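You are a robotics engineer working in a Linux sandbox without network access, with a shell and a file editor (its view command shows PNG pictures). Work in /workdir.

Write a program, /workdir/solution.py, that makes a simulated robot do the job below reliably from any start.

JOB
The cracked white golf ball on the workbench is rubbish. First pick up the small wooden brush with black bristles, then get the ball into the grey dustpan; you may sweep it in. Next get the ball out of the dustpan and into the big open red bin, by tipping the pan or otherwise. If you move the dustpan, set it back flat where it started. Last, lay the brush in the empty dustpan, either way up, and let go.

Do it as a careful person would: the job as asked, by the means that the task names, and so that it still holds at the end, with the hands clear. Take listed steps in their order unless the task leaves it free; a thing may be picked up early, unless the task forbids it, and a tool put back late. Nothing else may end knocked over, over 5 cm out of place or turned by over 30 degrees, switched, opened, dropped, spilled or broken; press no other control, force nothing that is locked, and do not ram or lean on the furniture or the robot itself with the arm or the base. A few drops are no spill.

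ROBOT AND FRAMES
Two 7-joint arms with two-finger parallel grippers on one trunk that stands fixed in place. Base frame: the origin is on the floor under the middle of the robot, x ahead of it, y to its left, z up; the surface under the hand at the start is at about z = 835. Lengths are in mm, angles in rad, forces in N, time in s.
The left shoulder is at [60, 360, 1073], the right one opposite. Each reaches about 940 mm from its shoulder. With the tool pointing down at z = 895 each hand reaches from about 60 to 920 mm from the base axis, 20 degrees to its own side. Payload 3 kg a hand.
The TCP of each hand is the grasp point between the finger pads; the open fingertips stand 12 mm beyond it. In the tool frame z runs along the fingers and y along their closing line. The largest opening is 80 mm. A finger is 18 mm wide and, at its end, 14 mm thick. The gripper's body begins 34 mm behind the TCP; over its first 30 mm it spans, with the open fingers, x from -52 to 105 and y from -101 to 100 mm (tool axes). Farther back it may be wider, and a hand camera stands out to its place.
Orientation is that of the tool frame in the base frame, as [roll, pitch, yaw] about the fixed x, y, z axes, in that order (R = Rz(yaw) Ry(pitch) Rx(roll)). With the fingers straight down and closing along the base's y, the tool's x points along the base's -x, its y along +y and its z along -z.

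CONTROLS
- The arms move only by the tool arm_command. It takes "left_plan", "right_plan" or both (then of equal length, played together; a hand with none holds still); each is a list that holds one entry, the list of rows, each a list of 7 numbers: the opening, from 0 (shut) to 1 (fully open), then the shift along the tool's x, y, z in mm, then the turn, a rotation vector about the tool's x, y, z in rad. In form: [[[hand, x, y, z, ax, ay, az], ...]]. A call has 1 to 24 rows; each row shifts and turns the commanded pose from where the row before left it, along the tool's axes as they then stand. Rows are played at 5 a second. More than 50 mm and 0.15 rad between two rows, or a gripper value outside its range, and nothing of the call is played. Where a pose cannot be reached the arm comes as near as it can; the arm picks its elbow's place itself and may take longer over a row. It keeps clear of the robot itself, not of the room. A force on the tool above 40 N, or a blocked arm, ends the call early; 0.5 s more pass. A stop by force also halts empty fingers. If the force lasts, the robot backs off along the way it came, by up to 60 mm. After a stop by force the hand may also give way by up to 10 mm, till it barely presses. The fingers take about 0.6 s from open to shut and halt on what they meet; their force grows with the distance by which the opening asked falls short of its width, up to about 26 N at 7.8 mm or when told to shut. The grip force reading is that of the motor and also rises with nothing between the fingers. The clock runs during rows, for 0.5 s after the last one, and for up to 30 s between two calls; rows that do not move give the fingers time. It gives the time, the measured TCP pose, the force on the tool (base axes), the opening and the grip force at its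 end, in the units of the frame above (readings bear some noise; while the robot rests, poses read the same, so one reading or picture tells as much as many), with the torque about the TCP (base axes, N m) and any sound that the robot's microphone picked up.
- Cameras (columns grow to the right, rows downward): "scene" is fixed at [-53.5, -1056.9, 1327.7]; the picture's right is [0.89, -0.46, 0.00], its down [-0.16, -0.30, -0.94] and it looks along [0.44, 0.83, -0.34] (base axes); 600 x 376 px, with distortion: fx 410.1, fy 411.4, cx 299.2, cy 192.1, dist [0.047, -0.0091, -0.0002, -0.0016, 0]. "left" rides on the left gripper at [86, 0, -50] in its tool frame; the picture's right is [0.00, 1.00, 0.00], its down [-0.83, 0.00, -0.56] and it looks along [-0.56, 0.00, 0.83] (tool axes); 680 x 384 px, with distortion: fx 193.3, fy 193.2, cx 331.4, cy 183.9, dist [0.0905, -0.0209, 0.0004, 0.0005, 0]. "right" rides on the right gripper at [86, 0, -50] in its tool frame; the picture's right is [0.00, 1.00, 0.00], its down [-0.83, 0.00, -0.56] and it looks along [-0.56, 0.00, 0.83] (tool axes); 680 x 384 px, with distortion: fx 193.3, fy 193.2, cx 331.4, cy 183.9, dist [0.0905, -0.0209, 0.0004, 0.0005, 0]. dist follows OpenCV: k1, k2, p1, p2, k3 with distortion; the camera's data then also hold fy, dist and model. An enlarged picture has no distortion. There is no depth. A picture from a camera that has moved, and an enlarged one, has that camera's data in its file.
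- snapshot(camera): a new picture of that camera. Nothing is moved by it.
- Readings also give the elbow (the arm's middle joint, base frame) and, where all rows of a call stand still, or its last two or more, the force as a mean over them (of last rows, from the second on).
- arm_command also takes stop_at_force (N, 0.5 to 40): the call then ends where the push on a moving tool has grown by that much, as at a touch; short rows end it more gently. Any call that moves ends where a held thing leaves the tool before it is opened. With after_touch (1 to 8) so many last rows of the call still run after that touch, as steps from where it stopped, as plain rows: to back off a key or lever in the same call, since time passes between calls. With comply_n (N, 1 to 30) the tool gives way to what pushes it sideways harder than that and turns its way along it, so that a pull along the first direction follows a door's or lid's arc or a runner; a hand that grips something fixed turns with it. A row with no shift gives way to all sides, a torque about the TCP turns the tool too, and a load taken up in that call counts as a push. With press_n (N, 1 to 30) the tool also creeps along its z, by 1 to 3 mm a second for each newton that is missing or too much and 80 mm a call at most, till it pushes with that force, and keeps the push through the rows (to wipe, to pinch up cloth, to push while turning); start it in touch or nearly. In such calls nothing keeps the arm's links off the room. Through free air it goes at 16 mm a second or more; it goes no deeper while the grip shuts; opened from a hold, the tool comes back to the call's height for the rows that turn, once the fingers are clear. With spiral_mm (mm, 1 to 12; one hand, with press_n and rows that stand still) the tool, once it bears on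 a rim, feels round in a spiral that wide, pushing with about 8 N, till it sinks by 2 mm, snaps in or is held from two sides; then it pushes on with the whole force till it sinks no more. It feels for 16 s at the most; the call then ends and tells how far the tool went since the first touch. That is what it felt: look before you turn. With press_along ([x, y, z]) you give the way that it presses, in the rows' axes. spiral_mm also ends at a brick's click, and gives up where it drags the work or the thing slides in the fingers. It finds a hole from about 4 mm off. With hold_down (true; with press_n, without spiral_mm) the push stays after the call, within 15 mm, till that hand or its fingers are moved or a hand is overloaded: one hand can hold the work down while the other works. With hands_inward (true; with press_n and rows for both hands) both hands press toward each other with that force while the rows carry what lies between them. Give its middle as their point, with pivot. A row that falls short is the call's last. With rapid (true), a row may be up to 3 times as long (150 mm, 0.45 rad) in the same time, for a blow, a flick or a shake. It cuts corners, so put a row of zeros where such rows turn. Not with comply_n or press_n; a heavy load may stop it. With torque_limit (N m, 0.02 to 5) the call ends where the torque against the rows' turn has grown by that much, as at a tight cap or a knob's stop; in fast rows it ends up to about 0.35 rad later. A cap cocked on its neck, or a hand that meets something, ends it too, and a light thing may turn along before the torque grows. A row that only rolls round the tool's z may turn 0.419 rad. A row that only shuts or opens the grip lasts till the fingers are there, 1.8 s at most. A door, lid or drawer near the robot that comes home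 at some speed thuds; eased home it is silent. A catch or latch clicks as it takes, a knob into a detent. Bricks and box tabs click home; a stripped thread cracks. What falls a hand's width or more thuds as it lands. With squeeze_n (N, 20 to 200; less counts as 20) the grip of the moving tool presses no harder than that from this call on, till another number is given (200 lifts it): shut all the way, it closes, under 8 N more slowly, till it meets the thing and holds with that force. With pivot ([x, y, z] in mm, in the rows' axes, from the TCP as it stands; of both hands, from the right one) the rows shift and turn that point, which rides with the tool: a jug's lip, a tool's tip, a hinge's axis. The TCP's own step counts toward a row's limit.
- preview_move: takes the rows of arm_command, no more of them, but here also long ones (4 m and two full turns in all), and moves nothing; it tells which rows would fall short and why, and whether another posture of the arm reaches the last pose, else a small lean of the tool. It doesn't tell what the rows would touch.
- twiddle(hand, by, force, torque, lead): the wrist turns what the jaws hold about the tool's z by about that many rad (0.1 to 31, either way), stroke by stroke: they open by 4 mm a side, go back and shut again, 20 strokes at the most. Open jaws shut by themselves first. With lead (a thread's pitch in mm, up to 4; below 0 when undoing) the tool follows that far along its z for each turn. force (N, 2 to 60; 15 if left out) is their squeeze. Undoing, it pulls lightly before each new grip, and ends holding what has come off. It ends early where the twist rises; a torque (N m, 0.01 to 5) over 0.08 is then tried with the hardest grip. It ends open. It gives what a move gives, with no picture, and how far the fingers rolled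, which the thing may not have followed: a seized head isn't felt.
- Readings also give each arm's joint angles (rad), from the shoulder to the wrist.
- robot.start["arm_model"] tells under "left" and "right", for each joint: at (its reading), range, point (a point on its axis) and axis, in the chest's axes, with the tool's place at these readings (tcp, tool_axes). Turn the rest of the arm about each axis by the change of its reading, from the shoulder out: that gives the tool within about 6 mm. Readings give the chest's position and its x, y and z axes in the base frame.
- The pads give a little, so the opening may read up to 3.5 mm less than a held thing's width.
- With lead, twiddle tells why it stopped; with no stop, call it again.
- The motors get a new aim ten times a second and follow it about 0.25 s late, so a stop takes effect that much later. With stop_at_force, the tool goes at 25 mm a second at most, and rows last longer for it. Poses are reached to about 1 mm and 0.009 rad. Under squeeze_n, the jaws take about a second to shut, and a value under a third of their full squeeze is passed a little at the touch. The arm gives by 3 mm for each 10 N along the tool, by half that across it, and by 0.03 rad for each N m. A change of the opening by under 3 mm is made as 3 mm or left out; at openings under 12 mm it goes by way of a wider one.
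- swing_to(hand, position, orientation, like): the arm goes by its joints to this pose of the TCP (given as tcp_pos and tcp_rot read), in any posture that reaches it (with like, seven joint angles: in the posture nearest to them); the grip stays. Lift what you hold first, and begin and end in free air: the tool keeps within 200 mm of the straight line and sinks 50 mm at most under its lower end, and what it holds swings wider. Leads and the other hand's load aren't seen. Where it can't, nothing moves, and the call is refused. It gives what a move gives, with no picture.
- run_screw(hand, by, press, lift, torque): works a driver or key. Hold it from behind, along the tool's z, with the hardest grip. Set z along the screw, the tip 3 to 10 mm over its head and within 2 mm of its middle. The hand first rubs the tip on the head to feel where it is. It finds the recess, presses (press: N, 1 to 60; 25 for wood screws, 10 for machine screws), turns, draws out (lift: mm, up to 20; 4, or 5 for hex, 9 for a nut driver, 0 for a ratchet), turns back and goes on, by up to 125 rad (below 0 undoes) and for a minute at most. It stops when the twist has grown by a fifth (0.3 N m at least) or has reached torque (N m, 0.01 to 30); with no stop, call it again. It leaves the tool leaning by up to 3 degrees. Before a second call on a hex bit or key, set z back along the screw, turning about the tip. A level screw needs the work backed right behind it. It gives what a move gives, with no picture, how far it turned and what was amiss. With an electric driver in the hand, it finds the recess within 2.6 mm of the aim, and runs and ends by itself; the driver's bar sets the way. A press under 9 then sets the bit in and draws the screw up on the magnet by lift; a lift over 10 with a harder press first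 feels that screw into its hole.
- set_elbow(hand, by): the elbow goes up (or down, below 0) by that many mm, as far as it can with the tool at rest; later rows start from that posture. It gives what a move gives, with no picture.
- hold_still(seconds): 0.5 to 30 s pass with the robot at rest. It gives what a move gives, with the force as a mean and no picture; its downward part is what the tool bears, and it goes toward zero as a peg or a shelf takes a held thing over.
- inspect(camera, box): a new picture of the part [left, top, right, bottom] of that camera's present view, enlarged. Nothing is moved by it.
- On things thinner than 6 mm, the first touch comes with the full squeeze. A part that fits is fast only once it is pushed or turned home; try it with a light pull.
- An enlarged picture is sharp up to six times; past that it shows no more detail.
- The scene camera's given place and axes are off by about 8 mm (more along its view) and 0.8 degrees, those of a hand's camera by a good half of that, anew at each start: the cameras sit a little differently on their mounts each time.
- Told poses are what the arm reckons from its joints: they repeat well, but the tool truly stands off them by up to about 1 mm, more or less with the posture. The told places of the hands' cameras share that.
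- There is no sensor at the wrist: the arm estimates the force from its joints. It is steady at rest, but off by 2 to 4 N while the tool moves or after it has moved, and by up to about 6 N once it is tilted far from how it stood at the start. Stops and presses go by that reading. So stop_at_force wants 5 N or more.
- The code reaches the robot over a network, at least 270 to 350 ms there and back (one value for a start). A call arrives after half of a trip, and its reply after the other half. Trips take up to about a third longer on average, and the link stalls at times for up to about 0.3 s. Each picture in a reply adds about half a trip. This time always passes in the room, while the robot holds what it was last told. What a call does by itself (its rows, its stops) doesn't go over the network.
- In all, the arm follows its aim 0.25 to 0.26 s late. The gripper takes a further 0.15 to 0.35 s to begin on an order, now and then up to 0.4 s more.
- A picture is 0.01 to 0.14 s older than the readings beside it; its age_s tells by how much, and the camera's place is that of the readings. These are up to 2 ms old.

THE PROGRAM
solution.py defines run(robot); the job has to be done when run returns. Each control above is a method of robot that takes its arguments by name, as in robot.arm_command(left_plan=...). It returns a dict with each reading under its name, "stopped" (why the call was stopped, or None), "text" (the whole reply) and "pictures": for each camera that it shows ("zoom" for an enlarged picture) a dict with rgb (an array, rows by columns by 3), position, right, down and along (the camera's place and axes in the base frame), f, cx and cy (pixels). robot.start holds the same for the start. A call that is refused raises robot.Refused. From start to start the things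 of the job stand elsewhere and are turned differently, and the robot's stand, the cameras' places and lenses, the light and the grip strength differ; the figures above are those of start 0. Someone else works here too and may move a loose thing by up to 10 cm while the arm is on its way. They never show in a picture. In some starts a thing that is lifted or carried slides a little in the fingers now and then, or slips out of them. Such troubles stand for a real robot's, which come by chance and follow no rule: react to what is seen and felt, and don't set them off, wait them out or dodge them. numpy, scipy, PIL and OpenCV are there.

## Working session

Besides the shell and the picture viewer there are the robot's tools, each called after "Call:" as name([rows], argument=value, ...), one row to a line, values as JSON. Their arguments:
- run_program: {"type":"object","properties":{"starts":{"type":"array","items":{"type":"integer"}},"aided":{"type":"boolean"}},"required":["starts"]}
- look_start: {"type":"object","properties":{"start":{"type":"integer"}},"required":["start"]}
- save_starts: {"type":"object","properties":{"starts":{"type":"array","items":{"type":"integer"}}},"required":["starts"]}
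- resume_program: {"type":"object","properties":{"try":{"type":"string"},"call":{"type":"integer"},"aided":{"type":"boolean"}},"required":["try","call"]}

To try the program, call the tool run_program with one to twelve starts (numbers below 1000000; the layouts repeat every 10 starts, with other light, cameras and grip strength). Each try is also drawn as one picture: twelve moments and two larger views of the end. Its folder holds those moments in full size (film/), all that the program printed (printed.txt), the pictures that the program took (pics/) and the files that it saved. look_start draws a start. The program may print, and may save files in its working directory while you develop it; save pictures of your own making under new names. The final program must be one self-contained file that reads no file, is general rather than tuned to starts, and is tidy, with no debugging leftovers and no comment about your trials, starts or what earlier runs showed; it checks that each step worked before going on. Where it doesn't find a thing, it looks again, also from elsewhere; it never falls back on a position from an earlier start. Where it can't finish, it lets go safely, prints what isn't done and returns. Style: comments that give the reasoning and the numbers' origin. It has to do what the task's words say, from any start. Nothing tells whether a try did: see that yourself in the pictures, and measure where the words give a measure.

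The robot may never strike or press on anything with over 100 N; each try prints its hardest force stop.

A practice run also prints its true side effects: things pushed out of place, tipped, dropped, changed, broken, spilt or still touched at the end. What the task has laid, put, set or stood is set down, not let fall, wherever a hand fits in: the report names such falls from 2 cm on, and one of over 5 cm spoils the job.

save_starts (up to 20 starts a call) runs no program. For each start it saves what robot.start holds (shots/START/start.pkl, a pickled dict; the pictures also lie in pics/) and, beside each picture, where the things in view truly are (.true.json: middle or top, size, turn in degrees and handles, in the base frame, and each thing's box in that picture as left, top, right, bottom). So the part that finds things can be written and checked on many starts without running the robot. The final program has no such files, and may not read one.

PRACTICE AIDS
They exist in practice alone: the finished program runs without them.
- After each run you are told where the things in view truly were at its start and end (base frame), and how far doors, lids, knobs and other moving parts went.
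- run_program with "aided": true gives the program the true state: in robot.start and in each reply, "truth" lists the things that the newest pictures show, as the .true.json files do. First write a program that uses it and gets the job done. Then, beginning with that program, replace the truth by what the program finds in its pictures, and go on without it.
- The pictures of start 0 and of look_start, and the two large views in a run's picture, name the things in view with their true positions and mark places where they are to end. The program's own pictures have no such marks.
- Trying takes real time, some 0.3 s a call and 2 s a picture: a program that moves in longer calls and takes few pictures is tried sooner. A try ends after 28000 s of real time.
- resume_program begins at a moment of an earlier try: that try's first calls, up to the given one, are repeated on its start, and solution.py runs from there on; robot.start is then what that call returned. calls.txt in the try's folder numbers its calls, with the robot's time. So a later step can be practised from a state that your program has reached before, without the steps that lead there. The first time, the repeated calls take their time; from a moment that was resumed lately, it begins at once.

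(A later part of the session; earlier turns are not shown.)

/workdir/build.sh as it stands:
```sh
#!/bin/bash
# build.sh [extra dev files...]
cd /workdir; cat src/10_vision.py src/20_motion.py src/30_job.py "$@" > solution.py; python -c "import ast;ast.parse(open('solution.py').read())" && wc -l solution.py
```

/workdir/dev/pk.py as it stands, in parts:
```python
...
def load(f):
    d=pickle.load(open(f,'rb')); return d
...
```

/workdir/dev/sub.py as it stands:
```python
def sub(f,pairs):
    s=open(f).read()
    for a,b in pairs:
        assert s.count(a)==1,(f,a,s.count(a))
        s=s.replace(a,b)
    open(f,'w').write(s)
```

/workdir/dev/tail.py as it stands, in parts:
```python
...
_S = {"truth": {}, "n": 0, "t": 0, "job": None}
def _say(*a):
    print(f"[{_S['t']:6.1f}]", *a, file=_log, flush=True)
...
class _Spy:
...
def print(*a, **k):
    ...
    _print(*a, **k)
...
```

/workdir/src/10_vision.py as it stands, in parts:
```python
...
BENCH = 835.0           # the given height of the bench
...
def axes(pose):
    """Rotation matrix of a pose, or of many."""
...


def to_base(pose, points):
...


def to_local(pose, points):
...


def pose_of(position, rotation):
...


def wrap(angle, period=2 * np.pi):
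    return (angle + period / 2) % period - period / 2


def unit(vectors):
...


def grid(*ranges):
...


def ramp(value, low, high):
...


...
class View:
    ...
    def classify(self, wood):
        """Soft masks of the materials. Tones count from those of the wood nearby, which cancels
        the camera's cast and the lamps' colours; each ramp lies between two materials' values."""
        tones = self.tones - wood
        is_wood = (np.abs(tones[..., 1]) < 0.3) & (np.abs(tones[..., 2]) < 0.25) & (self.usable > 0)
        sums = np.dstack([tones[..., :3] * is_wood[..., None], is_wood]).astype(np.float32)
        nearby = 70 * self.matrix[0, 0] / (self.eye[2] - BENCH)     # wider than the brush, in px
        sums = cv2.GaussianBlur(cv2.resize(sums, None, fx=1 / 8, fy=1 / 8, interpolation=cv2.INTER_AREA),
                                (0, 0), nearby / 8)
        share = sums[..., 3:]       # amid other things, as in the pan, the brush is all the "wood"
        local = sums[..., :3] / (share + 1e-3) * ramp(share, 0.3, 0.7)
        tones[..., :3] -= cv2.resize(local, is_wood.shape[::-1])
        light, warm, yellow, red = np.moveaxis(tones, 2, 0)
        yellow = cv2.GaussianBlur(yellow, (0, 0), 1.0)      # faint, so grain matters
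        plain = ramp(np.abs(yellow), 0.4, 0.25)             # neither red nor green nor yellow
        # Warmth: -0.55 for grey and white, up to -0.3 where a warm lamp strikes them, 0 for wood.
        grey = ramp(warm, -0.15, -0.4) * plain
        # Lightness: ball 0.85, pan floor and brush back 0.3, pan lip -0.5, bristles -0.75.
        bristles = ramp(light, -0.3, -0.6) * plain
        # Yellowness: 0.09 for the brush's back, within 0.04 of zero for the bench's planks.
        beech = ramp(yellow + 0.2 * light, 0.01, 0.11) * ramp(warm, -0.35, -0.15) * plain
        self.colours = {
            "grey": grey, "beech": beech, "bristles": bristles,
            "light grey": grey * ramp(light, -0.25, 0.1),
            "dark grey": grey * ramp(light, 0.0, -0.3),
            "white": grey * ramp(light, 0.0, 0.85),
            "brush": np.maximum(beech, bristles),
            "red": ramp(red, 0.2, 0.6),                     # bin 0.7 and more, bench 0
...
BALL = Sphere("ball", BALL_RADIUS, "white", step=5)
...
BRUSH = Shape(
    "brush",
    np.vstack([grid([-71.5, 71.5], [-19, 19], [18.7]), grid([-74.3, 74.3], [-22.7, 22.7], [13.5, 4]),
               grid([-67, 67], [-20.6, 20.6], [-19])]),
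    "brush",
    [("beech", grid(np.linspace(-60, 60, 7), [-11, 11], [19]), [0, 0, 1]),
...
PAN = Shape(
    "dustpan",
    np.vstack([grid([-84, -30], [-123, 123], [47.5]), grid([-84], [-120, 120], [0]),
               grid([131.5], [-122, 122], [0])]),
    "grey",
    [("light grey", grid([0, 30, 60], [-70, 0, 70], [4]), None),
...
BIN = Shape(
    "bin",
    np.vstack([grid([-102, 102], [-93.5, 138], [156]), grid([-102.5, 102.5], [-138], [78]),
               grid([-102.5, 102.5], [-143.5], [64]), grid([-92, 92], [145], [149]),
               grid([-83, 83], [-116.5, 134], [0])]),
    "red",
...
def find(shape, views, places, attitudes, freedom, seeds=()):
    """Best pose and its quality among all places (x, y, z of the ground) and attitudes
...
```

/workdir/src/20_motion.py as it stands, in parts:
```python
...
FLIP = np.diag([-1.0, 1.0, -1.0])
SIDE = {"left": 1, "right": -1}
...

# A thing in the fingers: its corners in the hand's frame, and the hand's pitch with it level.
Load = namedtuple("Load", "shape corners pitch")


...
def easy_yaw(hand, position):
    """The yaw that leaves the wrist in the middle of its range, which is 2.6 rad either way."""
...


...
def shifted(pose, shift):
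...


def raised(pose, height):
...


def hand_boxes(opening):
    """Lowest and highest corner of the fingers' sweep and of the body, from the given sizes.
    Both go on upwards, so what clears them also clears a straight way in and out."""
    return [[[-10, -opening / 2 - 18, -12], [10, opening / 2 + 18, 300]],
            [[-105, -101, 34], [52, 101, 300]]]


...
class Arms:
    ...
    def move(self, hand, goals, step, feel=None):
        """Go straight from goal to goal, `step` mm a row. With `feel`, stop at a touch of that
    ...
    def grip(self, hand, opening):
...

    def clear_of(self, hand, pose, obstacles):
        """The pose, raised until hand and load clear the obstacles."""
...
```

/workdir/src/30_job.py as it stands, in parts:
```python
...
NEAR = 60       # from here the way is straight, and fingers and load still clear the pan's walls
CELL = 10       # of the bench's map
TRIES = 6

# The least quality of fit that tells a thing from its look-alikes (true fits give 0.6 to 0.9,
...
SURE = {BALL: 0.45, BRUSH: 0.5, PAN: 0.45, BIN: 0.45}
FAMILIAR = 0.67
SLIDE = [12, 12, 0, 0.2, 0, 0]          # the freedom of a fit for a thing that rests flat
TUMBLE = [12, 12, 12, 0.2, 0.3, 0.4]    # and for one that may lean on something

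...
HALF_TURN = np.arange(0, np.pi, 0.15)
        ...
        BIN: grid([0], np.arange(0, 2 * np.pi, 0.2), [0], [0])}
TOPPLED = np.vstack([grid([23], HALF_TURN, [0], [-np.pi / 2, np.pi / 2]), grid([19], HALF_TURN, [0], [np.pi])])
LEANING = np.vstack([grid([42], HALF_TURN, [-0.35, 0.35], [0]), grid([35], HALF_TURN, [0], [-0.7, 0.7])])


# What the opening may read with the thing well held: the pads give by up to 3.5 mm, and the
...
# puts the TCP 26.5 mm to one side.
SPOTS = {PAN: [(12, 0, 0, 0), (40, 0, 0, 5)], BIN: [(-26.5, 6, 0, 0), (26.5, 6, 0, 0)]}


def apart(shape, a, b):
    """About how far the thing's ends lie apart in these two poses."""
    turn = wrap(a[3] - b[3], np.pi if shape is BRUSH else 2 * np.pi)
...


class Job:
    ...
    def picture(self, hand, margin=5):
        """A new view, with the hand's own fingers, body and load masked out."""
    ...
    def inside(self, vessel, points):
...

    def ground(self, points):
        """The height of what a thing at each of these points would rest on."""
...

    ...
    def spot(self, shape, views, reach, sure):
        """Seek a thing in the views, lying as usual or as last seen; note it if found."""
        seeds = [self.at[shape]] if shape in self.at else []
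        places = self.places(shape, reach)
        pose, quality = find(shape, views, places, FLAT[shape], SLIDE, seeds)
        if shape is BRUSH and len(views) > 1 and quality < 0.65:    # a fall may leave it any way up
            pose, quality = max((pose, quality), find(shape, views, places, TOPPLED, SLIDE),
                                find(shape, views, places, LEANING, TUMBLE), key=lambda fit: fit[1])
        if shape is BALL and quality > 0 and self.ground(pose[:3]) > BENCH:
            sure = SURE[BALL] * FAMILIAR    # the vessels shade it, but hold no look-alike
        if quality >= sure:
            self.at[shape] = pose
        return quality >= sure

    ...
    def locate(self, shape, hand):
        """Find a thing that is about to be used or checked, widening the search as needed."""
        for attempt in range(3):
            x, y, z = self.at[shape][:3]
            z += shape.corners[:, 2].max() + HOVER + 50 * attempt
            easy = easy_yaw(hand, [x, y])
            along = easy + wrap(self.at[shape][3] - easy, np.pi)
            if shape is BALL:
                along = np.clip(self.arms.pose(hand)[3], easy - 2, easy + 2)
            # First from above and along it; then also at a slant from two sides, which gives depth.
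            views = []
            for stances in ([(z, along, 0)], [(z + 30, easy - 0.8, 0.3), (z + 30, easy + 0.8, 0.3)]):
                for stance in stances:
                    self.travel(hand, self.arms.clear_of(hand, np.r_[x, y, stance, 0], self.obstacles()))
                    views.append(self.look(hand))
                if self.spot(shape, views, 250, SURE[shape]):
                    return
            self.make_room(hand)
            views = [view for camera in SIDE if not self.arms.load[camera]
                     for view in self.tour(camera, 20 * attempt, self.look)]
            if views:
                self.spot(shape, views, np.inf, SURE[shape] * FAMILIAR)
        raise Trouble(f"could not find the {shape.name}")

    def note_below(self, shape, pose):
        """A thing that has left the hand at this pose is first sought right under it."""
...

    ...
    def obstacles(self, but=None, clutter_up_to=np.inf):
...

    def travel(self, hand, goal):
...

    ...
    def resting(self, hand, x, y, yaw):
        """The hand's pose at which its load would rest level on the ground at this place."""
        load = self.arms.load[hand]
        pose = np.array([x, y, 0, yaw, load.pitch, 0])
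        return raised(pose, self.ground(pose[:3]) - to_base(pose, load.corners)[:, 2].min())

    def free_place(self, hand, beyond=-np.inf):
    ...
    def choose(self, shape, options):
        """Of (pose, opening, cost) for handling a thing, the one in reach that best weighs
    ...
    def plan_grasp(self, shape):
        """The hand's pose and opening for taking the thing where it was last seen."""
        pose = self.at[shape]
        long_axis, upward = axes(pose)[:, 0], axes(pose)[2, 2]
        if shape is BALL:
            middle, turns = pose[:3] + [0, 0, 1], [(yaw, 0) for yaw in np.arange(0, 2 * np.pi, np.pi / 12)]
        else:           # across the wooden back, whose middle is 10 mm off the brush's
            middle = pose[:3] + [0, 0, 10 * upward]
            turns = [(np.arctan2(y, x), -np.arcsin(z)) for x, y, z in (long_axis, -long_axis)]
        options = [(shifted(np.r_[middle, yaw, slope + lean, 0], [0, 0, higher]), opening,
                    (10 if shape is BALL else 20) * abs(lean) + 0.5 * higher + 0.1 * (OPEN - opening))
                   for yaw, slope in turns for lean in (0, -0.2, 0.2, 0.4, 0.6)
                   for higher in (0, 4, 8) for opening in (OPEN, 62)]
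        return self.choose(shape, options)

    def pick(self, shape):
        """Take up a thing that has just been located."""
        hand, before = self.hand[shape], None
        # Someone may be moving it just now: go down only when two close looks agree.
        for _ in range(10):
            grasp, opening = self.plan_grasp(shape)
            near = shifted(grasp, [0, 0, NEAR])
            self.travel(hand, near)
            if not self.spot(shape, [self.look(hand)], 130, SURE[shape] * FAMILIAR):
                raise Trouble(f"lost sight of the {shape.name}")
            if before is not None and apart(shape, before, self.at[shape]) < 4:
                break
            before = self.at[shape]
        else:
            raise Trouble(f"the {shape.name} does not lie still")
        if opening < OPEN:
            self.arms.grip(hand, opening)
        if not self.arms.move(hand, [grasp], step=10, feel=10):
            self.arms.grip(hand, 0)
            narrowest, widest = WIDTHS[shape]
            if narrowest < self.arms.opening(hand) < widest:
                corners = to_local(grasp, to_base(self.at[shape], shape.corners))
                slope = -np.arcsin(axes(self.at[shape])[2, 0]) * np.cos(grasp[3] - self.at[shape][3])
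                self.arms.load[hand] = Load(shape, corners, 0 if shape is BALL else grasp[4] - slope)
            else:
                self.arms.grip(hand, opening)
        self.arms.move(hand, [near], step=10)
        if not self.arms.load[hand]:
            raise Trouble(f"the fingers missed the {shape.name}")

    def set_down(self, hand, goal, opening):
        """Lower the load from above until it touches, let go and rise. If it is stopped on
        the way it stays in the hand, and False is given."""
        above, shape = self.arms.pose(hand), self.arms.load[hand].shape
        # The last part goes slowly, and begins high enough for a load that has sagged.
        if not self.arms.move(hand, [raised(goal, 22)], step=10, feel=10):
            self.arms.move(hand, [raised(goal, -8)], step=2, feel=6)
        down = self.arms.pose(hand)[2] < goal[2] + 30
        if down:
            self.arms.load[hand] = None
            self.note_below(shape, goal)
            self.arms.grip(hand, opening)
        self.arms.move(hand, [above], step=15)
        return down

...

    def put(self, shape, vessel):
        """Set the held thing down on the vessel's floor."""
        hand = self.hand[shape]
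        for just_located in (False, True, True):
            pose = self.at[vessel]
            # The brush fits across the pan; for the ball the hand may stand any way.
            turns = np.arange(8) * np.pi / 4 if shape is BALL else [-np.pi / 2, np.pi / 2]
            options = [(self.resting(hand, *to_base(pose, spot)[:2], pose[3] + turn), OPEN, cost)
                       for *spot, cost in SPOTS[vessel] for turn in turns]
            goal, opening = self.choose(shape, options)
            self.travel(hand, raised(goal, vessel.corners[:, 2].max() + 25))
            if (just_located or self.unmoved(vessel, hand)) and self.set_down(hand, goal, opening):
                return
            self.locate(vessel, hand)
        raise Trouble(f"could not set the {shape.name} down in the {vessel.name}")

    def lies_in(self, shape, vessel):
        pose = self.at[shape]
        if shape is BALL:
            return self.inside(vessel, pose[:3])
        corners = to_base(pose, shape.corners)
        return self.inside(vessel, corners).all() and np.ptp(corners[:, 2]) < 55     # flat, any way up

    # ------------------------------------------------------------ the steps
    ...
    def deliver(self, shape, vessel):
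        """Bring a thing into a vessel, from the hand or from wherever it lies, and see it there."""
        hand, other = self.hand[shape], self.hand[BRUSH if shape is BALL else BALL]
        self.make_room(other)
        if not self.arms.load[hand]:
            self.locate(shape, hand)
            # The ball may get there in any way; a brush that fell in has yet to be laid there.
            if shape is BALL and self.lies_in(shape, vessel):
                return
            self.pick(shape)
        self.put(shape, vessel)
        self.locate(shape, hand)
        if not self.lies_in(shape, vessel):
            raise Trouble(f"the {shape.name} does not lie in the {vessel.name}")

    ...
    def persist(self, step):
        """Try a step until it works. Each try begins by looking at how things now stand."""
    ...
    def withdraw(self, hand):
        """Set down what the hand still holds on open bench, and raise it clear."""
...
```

View /workdir/v/g.png

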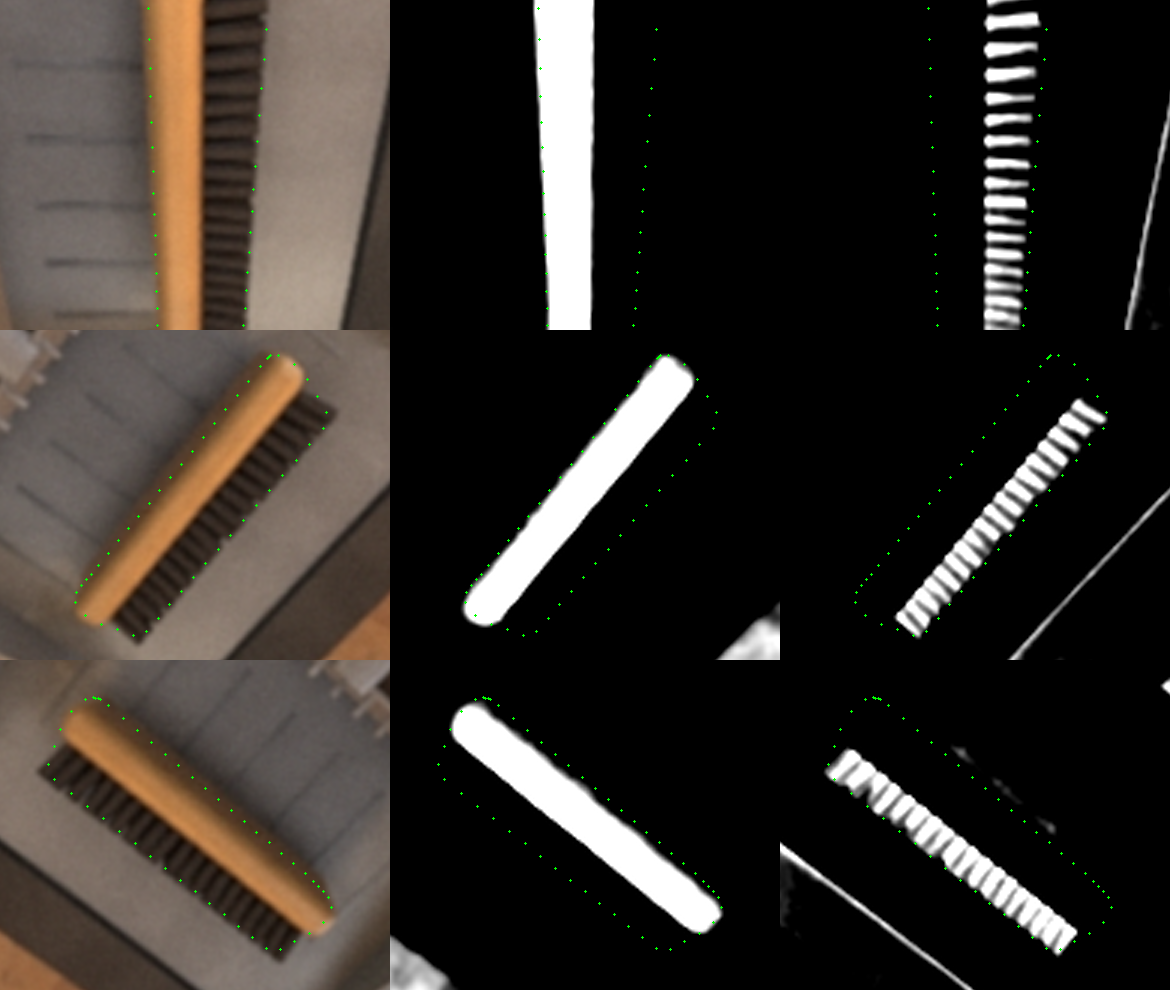

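```bash
cd /workdir && cp -r src src_v009 && python - <<'E'
import sys; sys.path.insert(0,'dev')
from sub import sub
sub('src/10_vision.py',[
("""def wrap(angle""","""def pose_in(frame, pose):
    return pose_of(to_local(frame, pose[:3]), axes(frame).T @ axes(pose))


def pose_from(frame, local):
    return pose_of(to_base(frame, local[:3]), axes(frame) @ axes(local))


def wrap(angle"""),
("""        nearby = 70 * self.matrix[0, 0] / (self.eye[2] - BENCH)     # wider than the brush, in px
""","""        px_per_mm = self.matrix[0, 0] / (self.eye[2] - BENCH)
"""),
("""                                (0, 0), nearby / 8)
""","""                                (0, 0), 70 * px_per_mm / 8)      # wider than the brush
"""),
("""        bristles = ramp(light, -0.3, -0.6) * plain
""","""        tuft = np.ones((2 * int(3 * px_per_mm) + 1,) * 2)    # lit tufts alternate with dark gaps
        bristles = ramp(cv2.morphologyEx(light, cv2.MORPH_OPEN, tuft), -0.3, -0.6) * plain
"""),
])
sub('src/20_motion.py',[
("""# A thing in the fingers: its corners in the hand's frame, and the hand's pitch with it level.
Load = namedtuple("Load", "shape corners pitch")
""","""# A thing in the fingers: its pose and corners in the hand's frame, and the hand's pitch with it level.
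Load = namedtuple("Load", "shape pose corners pitch")
"""),
("""    \"\"\"Lowest and highest corner of the fingers' sweep and of the body, from the given sizes.
    Both go on upwards, so what clears them also clears a straight way in and out.\"\"\"
    return [[[-10, -opening / 2 - 18, -12], [10, opening / 2 + 18, 300]],
            [[-105, -101, 34], [52, 101, 300]]]
""","""    \"\"\"Lowest and highest corners of the fingers' sweep and of the body. All go on upwards, so
    what clears them also clears a straight way in and out. The sizes are the given ones, but
    for the fingers' slant from 14 to 26 mm thick, which is measured from a picture.\"\"\"
    fingers = [[[-10, -opening / 2 - thick, z], [10, opening / 2 + thick, 300]]
               for z, thick in ((-12, 15), (5, 20), (12, 26))]
    return [*fingers, [[-105, -101, 34], [52, 101, 300]]]
"""),
])
sub('src/30_job.py',[
("TRIES = 6\n","TRIES = 12      # of each step; a slip uses up one\n"),
("""FAMILIAR = 0.67
""","""FAMILIAR = 0.67
PLAIN = 0.68    # a brush that fits this well lies as assumed; one that leans gives up to 0.55
"""),
("""TOPPLED = np.vstack([grid([23], HALF_TURN, [0], [-np.pi / 2, np.pi / 2]), grid([19], HALF_TURN, [0], [np.pi])])
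LEANING = np.vstack([grid([42], HALF_TURN, [-0.35, 0.35], [0]), grid([35], HALF_TURN, [0], [-0.7, 0.7])])

""","""# A fall may leave the brush on a side (at 85 degrees, as the bristles are narrower than the
# back), on its back, or leaning on a wall of the pan by an end or by an edge.
ROLLS = [-1.48, 1.48, np.pi]
FALLEN = [(grid([21], HALF_TURN, [0], ROLLS), SLIDE),
          (grid([42], HALF_TURN, [-0.35, 0.35], [0]), TUMBLE),
          (grid([35], HALF_TURN, [0], [-2.4, -0.7, 0.7, 2.4]), TUMBLE),
          (grid([42], HALF_TURN, [-0.35, 0.35], ROLLS), TUMBLE)]
"""),
("""SPOTS = {PAN: [(12, 0, 0, 0), (40, 0, 0, 5)], BIN: [(-26.5, 6, 0, 0), (26.5, 6, 0, 0)]}
""","""SPOTS = {PAN: [(12, 0, 0, 0), (40, 0, 0, 5)], BIN: [(-26.5, 6, 0, 0), (26.5, 6, 0, 0)]}
# Straight ways into the pan, square to its walls; at the back midway between handle and side.
LANES = [np.linspace([*start, 0], [12, y, 0], 12) for start, y in
         (((12, 230), 0), ((12, -230), 0), ((230, 0), 0), ((-300, 67), 67), ((-300, -67), -67))]
"""),
("""        \"\"\"Seek a thing in the views, lying as usual or as last seen; note it if found.\"\"\"
""","""        \"\"\"Seek a thing in the views, lying as usual or as last seen; note it if found.
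        It takes several views to tell other ways of lying apart.\"\"\"
"""),
("""        if shape is BRUSH and len(views) > 1 and quality < 0.65:    # a fall may leave it any way up
            pose, quality = max((pose, quality), find(shape, views, places, TOPPLED, SLIDE),
                                find(shape, views, places, LEANING, TUMBLE), key=lambda fit: fit[1])
""","""        for attitudes, freedom in FALLEN:
            if shape is BRUSH and len(views) > 1 and quality < PLAIN:
                pose, quality = max((pose, quality), find(shape, views, places, attitudes, freedom),
                                    key=lambda fit: fit[1])
"""),
("""                if self.spot(shape, views, 250, SURE[shape]):
""","""                if self.spot(shape, views, 250, PLAIN if shape is BRUSH and len(views) == 1 else SURE[shape]):
"""),
("""        return raised(pose, self.ground(pose[:3]) - to_base(pose, load.corners)[:, 2].min())
""","""        corners = to_base(pose, load.corners)
        pose[:3] += [*(pose[:2] - corners[:, :2].mean(0)), self.ground(pose[:3]) - corners[:, 2].min()]
        return pose
"""),
("""        options = [(shifted(np.r_[middle, yaw, slope + lean, 0], [0, 0, higher]), opening,
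                    (10 if shape is BALL else 20) * abs(lean) + 0.5 * higher + 0.1 * (OPEN - opening))
                   for yaw, slope in turns for lean in (0, -0.2, 0.2, 0.4, 0.6)
                   for higher in (0, 4, 8) for opening in (OPEN, 62)]
""","""        # For room the hand may lean, grip higher, open less, or grip the brush off its middle.
        offsets, lean_cost = ([0], 10) if shape is BALL else ([0, -20, 20, -40, 40], 20)
        options = [(shifted(np.r_[middle + offset * long_axis, yaw, slope + lean, 0], [0, 0, higher]), opening,
                    lean_cost * abs(lean) + 0.5 * higher + 0.1 * (OPEN - opening) + 0.15 * abs(offset))
                   for yaw, slope in turns for lean in (0, -0.2, 0.2, 0.4, 0.6)
                   for higher in (0, 4, 8) for opening in (OPEN, 64, 54) for offset in offsets]
"""),
("""        if not self.arms.move(hand, [grasp], step=10, feel=10):
""","""        if not self.arms.move(hand, [grasp], step=3, feel=8):     # slowly, as a stop comes late
"""),
("""                corners = to_local(grasp, to_base(self.at[shape], shape.corners))
                slope = -np.arcsin(axes(self.at[shape])[2, 0]) * np.cos(grasp[3] - self.at[shape][3])
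                self.arms.load[hand] = Load(shape, corners, 0 if shape is BALL else grasp[4] - slope)
""","""                held = pose_in(grasp, self.at[shape])
                held[5] = np.pi / 2 * np.round(held[5] / (np.pi / 2))       # the pads square it up
                pitch = 0 if shape is BALL else -held[4] * np.cos(held[3])
                self.arms.load[hand] = Load(shape, held, to_base(held, shape.corners), pitch)
"""),
("""        above, shape = self.arms.pose(hand), self.arms.load[hand].shape
        # The last part goes slowly, and begins high enough for a load that has sagged.
        if not self.arms.move(hand, [raised(goal, 22)], step=10, feel=10):
            self.arms.move(hand, [raised(goal, -8)], step=2, feel=6)
""","""        above, load = self.arms.pose(hand), self.arms.load[hand]
        # The last part goes slowly, and begins high enough for a load that has sagged.
        # At the latest it ends where the fingertips would touch.
        if not self.arms.move(hand, [raised(goal, 22)], step=10, feel=10):
            self.arms.move(hand, [np.r_[goal[:2], self.ground(goal[:3]) + 13, goal[3:]]], step=2, feel=6)
"""),
("""            self.note_below(shape, goal)
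""","""            self.at[load.shape] = pose_from(goal, load.pose if load.shape is BRUSH else np.zeros(6))
"""),
("""            goal, opening = self.choose(shape, options)
            self.travel(hand, raised(goal, vessel.corners[:, 2].max() + 25))
""","""            goal, opening = self.choose(shape, options)
            above = raised(goal, vessel.corners[:, 2].max() + 25)
            if shape is BRUSH and not self.inside(PAN, self.arms.pose(hand)[:3]):
                self.enter_pan(hand, above)
            self.travel(hand, above)
"""),
("""    def put(self, shape, vessel):
""","""    def enter_pan(self, hand, goal):
        \"\"\"Carry the brush over the wall end first. Should it slip there, the fingers can get at
        both its sides, which they could not if it lay along the wall.\"\"\"
        here = self.arms.pose(hand)
        entry, lane = min(((point, lane) for lane in (to_base(self.at[PAN], lane) for lane in LANES)
                           for point in lane), key=lambda way: np.linalg.norm(way[0][:2] - here[:2]))
        x, y, _ = lane[-1] - lane[0]
        wanted = 0.9 * goal[3] + 0.1 * easy_yaw(hand, goal)     # of two equal turns, the easier
        yaw = wanted + wrap(np.arctan2(y, x) - wanted, np.pi)
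        self.travel(hand, self.arms.clear_of(hand, np.r_[entry[:2], here[2], yaw, goal[4:]], self.obstacles()))
        self.travel(hand, np.r_[lane[-1, :2], goal[2], yaw, goal[4:]])

    def put(self, shape, vessel):
"""),
("""    def lies_in(self, shape, vessel):
""","""    def tip_over(self):
        \"\"\"Roll a brush that lies on a side onto its back: the shut fingertips push on the bristles,
        along the arc that these take round the back's lower edge, so that nothing has to slide.\"\"\"
        hand, pose = self.hand[BRUSH], self.at[BRUSH]
        ahead = unit(axes(pose)[:, 2] * [1, 1, 0])
        # The arc starts 42 mm behind that edge and 35 mm up; past 45 degrees the brush falls by itself.
        edge = np.r_[pose[:2], self.ground(pose[:3])] + 19 * ahead
        tcp = edge - 14 * ahead + [0, 0, 12]        # the TCP's offset from the fingertip's edge
        arc = [tcp + np.hypot(42, 35) * (np.sin(turn) * ahead + [0, 0, np.cos(turn)])
               for turn in np.arctan2(-42, 35) + np.linspace(0, 1, 6)]
        start, _ = self.choose(BRUSH, [(np.r_[arc[0], pose[3] + turn, 0, 0], 0, 0) for turn in (0, np.pi)])
        self.travel(hand, raised(start, NEAR))
        self.arms.grip(hand, 0)
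        self.arms.move(hand, [np.r_[point, start[3:]] for point in arc], step=4, feel=10)
        self.arms.move(hand, [raised(self.arms.pose(hand), NEAR)], step=10)

    def lies_in(self, shape, vessel):
"""),
("""        corners = to_base(pose, shape.corners)
        return self.inside(vessel, corners).all() and np.ptp(corners[:, 2]) < 55     # flat, any way up
""","""        flat = abs(axes(pose)[2, 2]) > 0.97     # within 14 degrees, either way up
        return flat and self.inside(vessel, to_base(pose, shape.corners)).all()
"""),
("""        self.locate(shape, hand)
        if not self.lies_in(shape, vessel):
""","""        self.locate(shape, hand)
        if shape is BRUSH and abs(axes(self.at[shape])[2, 1]) > 0.97:
            self.tip_over()
            self.locate(shape, hand)
        if not self.lies_in(shape, vessel):
"""),
])
E
cat > dev/drops.py <<'E'

# ---- dev: provoked drops of the brush on its way into the pan
_rng = np.random.default_rng()
_D = {"armed": None}
_cmd = _Spy.arm_command
def _dropping(s, **k):
    d = _D["armed"]
    if d and "right_plan" in k and k["right_plan"][0][0][0] == 0 and "stop_at_force" not in k and _S["job"].arms.load["right"]:
        job = _S["job"]; pose = job.arms.pose("right"); rows = k["right_plan"][0]
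        for i, row in enumerate(rows):
            pose = pose_of(to_base(pose, FLIP @ row[1:4]), axes(pose) @ Rotation.from_rotvec(FLIP @ row[4:]).as_matrix())
            if np.linalg.norm(pose[:2] - to_base(job.at[PAN], [12, 0, 0])[:2]) < d:
                rows = [list(r) for r in rows[:i + 4]]
                rows += [[0.0] * 7] * (i + 4 - len(rows)) if i + 4 <= 24 else []
                for r in rows[i:]: r[0] = 1.0
                _D["armed"] = None; _say("DROP at", d)
                r = dict(_cmd(s, right_plan=[rows])); r["stopped"] = "(right hand): the held thing left"
                return r
    return _cmd(s, **k)
_Spy.arm_command = _dropping
def run(robot):
    job = _S["job"] = Job(_Spy(robot))
    job.persist(job.survey)
    for k in range(ROUNDS):
        if not job.persist(job.take_brush): print("FAILED take"); break
        _D["armed"] = int(_rng.uniform(*RANGE))
        ok = job.persist(lambda: job.deliver(BRUSH, PAN))
        T = _S["truth"]["brush"]
        print("round", k, "ok" if ok else "FAILED", to_local(_S["truth"]["dustpan"], T[:3]), "tilt", T[4], "pan", _S["truth"]["dustpan"][:2])
    for hand in SIDE: job.persist(lambda: job.withdraw(hand))
ROUNDS, RANGE = 4, (90, 290)
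E
./build.sh dev/tail.py dev/drops.py
```

```text
1161 solution.py
```

Call:
run_program(starts=[30,39,36,35], aided=true)

```text
start 30: the program ran to its end; ended at 344 s after 187 calls; force stops 0; side effects: none; picture: runs/012_start30/film.png
truly, at the start (base frame, mm): shoe brush middle [365.0, -611.0, 854.0], turned -61.0 degrees; cracked golf ball middle [558.0, 28.0, 856.0], turned -101.0 degrees; dustpan top [500.0, -180.0, 840.0], turned 0.0 degrees; red bin middle [405.0, 377.0, 913.0], turned 2.0 degrees; dustpan middle [462.0, -180.0, 867.0], turned 0.0 degrees
truly, at the end (base frame, mm): shoe brush middle [512.0, -183.0, 858.0], turned 90.0 degrees; cracked golf ball middle [558.0, 28.0, 856.0], turned -101.0 degrees; dustpan top [499.0, -180.0, 840.0], turned 0.0 degrees; red bin middle [405.0, 377.0, 913.0], turned 2.0 degrees; dustpan middle [461.0, -180.0, 867.0], turned 0.0 degrees; used golf ball middle [643.0, 354.0, 860.0], turned -90.0 degrees
truly, parts that move: tester lever turns from 0 (shut) to 88 (open) degrees: -0 at the start, -0 to -0 on the way, -0 at the end; ball washer lid turns from 0 (shut) to 105 (open) degrees: -0 at the start, -0 to -0 on the way, -0 at the end; ball washer crank turns from 0 (shut) to 360 (open) degrees: -0 at the start, -0 to -0 on the way, -0 at the end; bench scale tare button slides from 0 (shut) to 2 (open) mm: -0 at the start, -0 to -0 on the way, -0 at the end; top right drawer slides from 0 (shut) to 400 (open) mm: 0 at the start, 0 to 0 on the way, 0 at the end; dryer dial turns from 0 (shut) to 180 (open) degrees: 0 at the start, 0 to 0 on the way, 0 at the end; second right drawer slides from 0 (shut) to 400 (open) mm: 0 at the start, 0 to 0 on the way, 0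 at the end; right bench door turns from 0 (shut) to 100 (open) degrees: 0 at the start, 0 to 0 on the way, 0 at the end
Trouble: the brush slipped out of the right hand
round 0 ok [12. -1. 23.] tilt 0.0 pan [ 500. -180.]
Trouble: the brush slipped out of the right hand
round 1 ok [10. -2. 23.] tilt 0.0 pan [ 500. -180.]
Trouble: the brush slipped out of the right hand
round 2 ok [13. -2. 23.] tilt 0.0 pan [ 499. -180.]
Trouble: the brush slipped out of the right hand
round 3 ok [13. -3. 23.] tilt 0.0 pan [ 499. -180.]

start 39: the program ran to its end; ended at 3641 s after 1160 calls; force stops 1, the hardest at 40 N; side effects: none; picture: runs/012_start39/film.png
truly, at the start (base frame, mm): shoe brush middle [443.0, -586.0, 854.0], turned 22.0 degrees; cracked golf ball middle [384.0, 106.0, 856.0], turned 72.0 degrees; dustpan top [497.0, -120.0, 840.0], turned 81.0 degrees; red bin middle [496.0, 426.0, 913.0], turned -11.0 degrees
truly, at the end (base frame, mm): shoe brush middle [498.0, -97.0, 862.0], turned -9.0 degrees; cracked golf ball middle [384.0, 106.0, 856.0], turned 72.0 degrees; dustpan top [498.0, -116.0, 840.0], turned 81.0 degrees; red bin middle [496.0, 426.0, 913.0], turned -11.0 degrees; dustpan middle [492.0, -154.0, 867.0], turned 81.0 degrees
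truly, parts that move: tester lever turns from 0 (shut) to 88 (open) degrees: -0 at the start, -0 to -0 on the way, -0 at the end; ball washer lid turns from 0 (shut) to 105 (open) degrees: -0 at the start, -0 to -0 on the way, -0 at the end; bench scale tare button slides from 0 (shut) to 2 (open) mm: -0 at the start, -0 to -0 on the way, -0 at the end; top right drawer slides from 0 (shut) to 400 (open) mm: 0 at the start, 0 to 0 on the way, 0 at the end; dryer dial turns from 0 (shut) to 180 (open) degrees: 0 at the start, 0 to 0 on the way, 0 at the end; second right drawer slides from 0 (shut) to 400 (open) mm: 0 at the start, 0 to 0 on the way, 0 at the end; right bench door turns from 0 (shut) to 100 (open) degrees: 0 at the start, 0 to 0 on the way, 0 at the end; left bench door turns from 0 (shut) to 100 (open) degrees: 0 at the start, 0 to 0 on the way, 0 at the end
Trouble: the brush slipped out of the right hand
round 0 ok [12.   3.9 23. ] tilt 0.0 pan [ 496.9 -119.5]
Trouble: the brush slipped out of the right hand
round 1 ok [ 9.7 -0.5 23. ] tilt 0.0 pan [ 496.9 -119.5]
Trouble: the brush slipped out of the right hand
Trouble: the brush does not lie in the dustpan
Trouble: the brush does not lie in the dustpan
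Trouble: the brush does not lie in the dustpan
Trouble: the brush does not lie in the dustpan
Trouble: the brush does not lie in the dustpan
Trouble: the brush does not lie in the dustpan
Trouble: the brush does not lie in the dustpan
Trouble: the brush does not lie in the dustpan
Trouble: the brush does not lie in the dustpan
Trouble: the brush does not lie in the dustpan
Trouble: the brush does not lie in the dustpan
round 2 FAILED [19.2  3.  27. ] tilt 85.0 pan [ 497.9 -116.5]
Trouble: the brush slipped out of the right hand
Trouble: the brush does not lie in the dustpan
Trouble: the brush does not lie in the dustpan
Trouble: the brush does not lie in the dustpan
Trouble: the brush does not lie in the dustpan
Trouble: the brush does not lie in the dustpan
Trouble: the brush does not lie in the dustpan
Trouble: the brush does not lie in the dustpan
Trouble: the brush does not lie in the dustpan
Trouble: the brush does not lie in the dustpan
Trouble: the brush does not lie in the dustpan
Trouble: the brush does not lie in the dustpan
round 3 FAILED [19.2  3.  27. ] tilt 85.0 pan [ 497.9 -116.5]

start 36: the program ran to its end; ended at 640 s after 296 calls; force stops 0; side effects: none; picture: runs/012_start36/film.png
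truly, at the start (base frame, mm): shoe brush middle [459.0, -519.0, 854.0], turned -53.0 degrees; cracked golf ball middle [480.0, 117.0, 856.0], turned -127.0 degrees; dustpan top [524.0, -171.0, 840.0], turned -36.0 degrees; red bin middle [425.0, 384.0, 913.0], turned -4.0 degrees; sponge middle [625.0, 120.0, 851.0]; tester lever middle [894.0, 80.0, 1089.0], turned to -0.0 degrees (shut 0.0, open 88.0); used golf ball middle [690.0, 320.0, 860.0], turned -20.0 degrees; used-ball tray middle [665.0, 300.0, 849.0], turned -90.0 degrees; used golf ball middle [643.0, 354.0, 860.0], turned -90.0 degrees; dustpan middle [493.0, -149.0, 867.0], turned -36.0 degrees
truly, at the end (base frame, mm): shoe brush middle [531.0, -181.0, 858.0], turned -127.0 degrees; cracked golf ball middle [480.0, 117.0, 856.0], turned -127.0 degrees; dustpan top [523.0, -169.0, 840.0], turned -37.0 degrees; red bin middle [425.0, 384.0, 913.0], turned -4.0 degrees; dustpan middle [493.0, -146.0, 867.0], turned -37.0 degrees; used golf ball middle [643.0, 354.0, 860.0], turned -90.0 degrees
truly, parts that move: tester lever turns from 0 (shut) to 88 (open) degrees: -0 at the start, -0 to -0 on the way, -0 at the end; ball washer lid turns from 0 (shut) to 105 (open) degrees: -0 at the start, -0 to -0 on the way, -0 at the end; ball washer crank turns from 0 (shut) to 360 (open) degrees: -0 at the start, -0 to -0 on the way, -0 at the end; bench scale tare button slides from 0 (shut) to 2 (open) mm: -0 at the start, -0 to -0 on the way, -0 at the end; right bench door turns from 0 (shut) to 100 (open) degrees: 0 at the start, 0 to 0 on the way, 0 at the end
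Trouble: the brush slipped out of the right hand
Trouble: the brush slipped out of the right hand
Trouble: the brush slipped out of the right hand
round 0 ok [13.  -2.9 23. ] tilt 0.0 pan [ 523.3 -170.9]
Trouble: the brush slipped out of the right hand
Trouble: the brush slipped out of the right hand
round 1 ok [12.8 -4.3 23. ] tilt 0.0 pan [ 523.3 -169.9]
Trouble: the brush slipped out of the right hand
Trouble: the brush slipped out of the right hand
Trouble: the brush slipped out of the right hand
round 2 ok [12.6 -0.7 23. ] tilt 0.0 pan [ 523.3 -169.9]
Trouble: the brush slipped out of the right hand
round 3 ok [13.4 -5.1 23. ] tilt 0.0 pan [ 523.3 -168.9]

start 35: the program ran to its end; ended at 5306 s after 1434 calls; force stops 0; side effects: shoe brush on the floor; picture: runs/012_start35/film.png
truly, at the start (base frame, mm): shoe brush middle [490.0, -387.0, 854.0], turned 150.0 degrees; cracked golf ball middle [426.0, 76.0, 856.0], turned -106.0 degrees; dustpan top [488.0, -135.0, 840.0], turned -176.0 degrees; red bin middle [510.0, 401.0, 913.0], turned 0.0 degrees; dustpan middle [526.0, -132.0, 867.0], turned -176.0 degrees; sponge middle [675.0, 120.0, 851.0]; used golf ball middle [693.0, 354.0, 860.0], turned -90.0 degrees
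truly, at the end (base frame, mm): cracked golf ball middle [426.0, 76.0, 856.0], turned -106.0 degrees; dustpan top [489.0, -134.0, 840.0], turned -175.0 degrees; red bin middle [510.0, 401.0, 913.0], turned 0.0 degrees; tester lever middle [944.0, 80.0, 1089.0], turned to -0.0 degrees (shut 0.0, open 88.0); sponge middle [675.0, 120.0, 851.0]; leather wax tin middle [835.0, -40.0, 844.0], turned -90.0 degrees; dustpan middle [527.0, -131.0, 867.0], turned -175.0 degrees; wax pad middle [835.0, -140.0, 848.0], turned -90.0 degrees; rubber stamp middle [820.0, -235.0, 873.0], turned -85.0 degrees; wax tin lid middle [940.0, -55.0, 839.0], turned -104.0 degrees
truly, parts that move: ball washer lid turns from 0 (shut) to 105 (open) degrees: -0 at the start, -0 to -0 on the way, -0 at the end; ball washer crank turns from 0 (shut) to 360 (open) degrees: -0 at the start, -0 to -0 on the way, -0 at the end; bench scale tare button slides from 0 (shut) to 2 (open) mm: -0 at the start, -0 to -0 on the way, -0 at the end; top left drawer slides from 0 (shut) to 400 (open) mm: 0 at the start, 0 to 0 on the way, 0 at the end; tester lever turns from 0 (shut) to 88 (open) degrees: -0 at the start, -0 to -0 on the way, -0 at the end
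Trouble: the brush slipped out of the right hand
Trouble: could not find the brush
Trouble: could not find the brush
Trouble: the right hand fell short of its goal
Trouble: the right hand fell short of its goal
Trouble: the right hand fell short of its goal
Trouble: the right hand fell short of its goal
Trouble: the right hand fell short of its goal
Trouble: the right hand fell short of its goal
Trouble: the right hand fell short of its goal
Trouble: the right hand fell short of its goal
Trouble: the right hand fell short of its goal
round 0 FAILED [ 237.   -1. -816.] tilt 180.0 pan [ 489.1 -134.3]
Trouble: the right hand fell short of its goal
Trouble: the right hand fell short of its goal
Trouble: the right hand fell short of its goal
Trouble: the right hand fell short of its goal
Trouble: the right hand fell short of its goal
Trouble: the right hand fell short of its goal
Trouble: the right hand fell short of its goal
Trouble: the right hand fell short of its goal
Trouble: the right hand fell short of its goal
Trouble: the right hand fell short of its goal
Trouble: the right hand fell short of its goal
Trouble: the right hand fell short of its goal
FAILED take
Trouble: the right hand fell short of its goal
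Trouble: the right hand fell short of its goal
Trouble: the right hand fell short of its goal
Trouble: the right hand fell short of its goal
Trouble: the right hand fell short of its goal
Trouble: the right hand fell short of its goal
Trouble: the right hand fell short of its goal
Trouble: the right hand fell short of its goal
Trouble: the right hand fell short of its goal
Trouble: the right hand fell short of its goal
Trouble: the right hand fell short of its goal
Trouble: the right hand fell short of its goal
```

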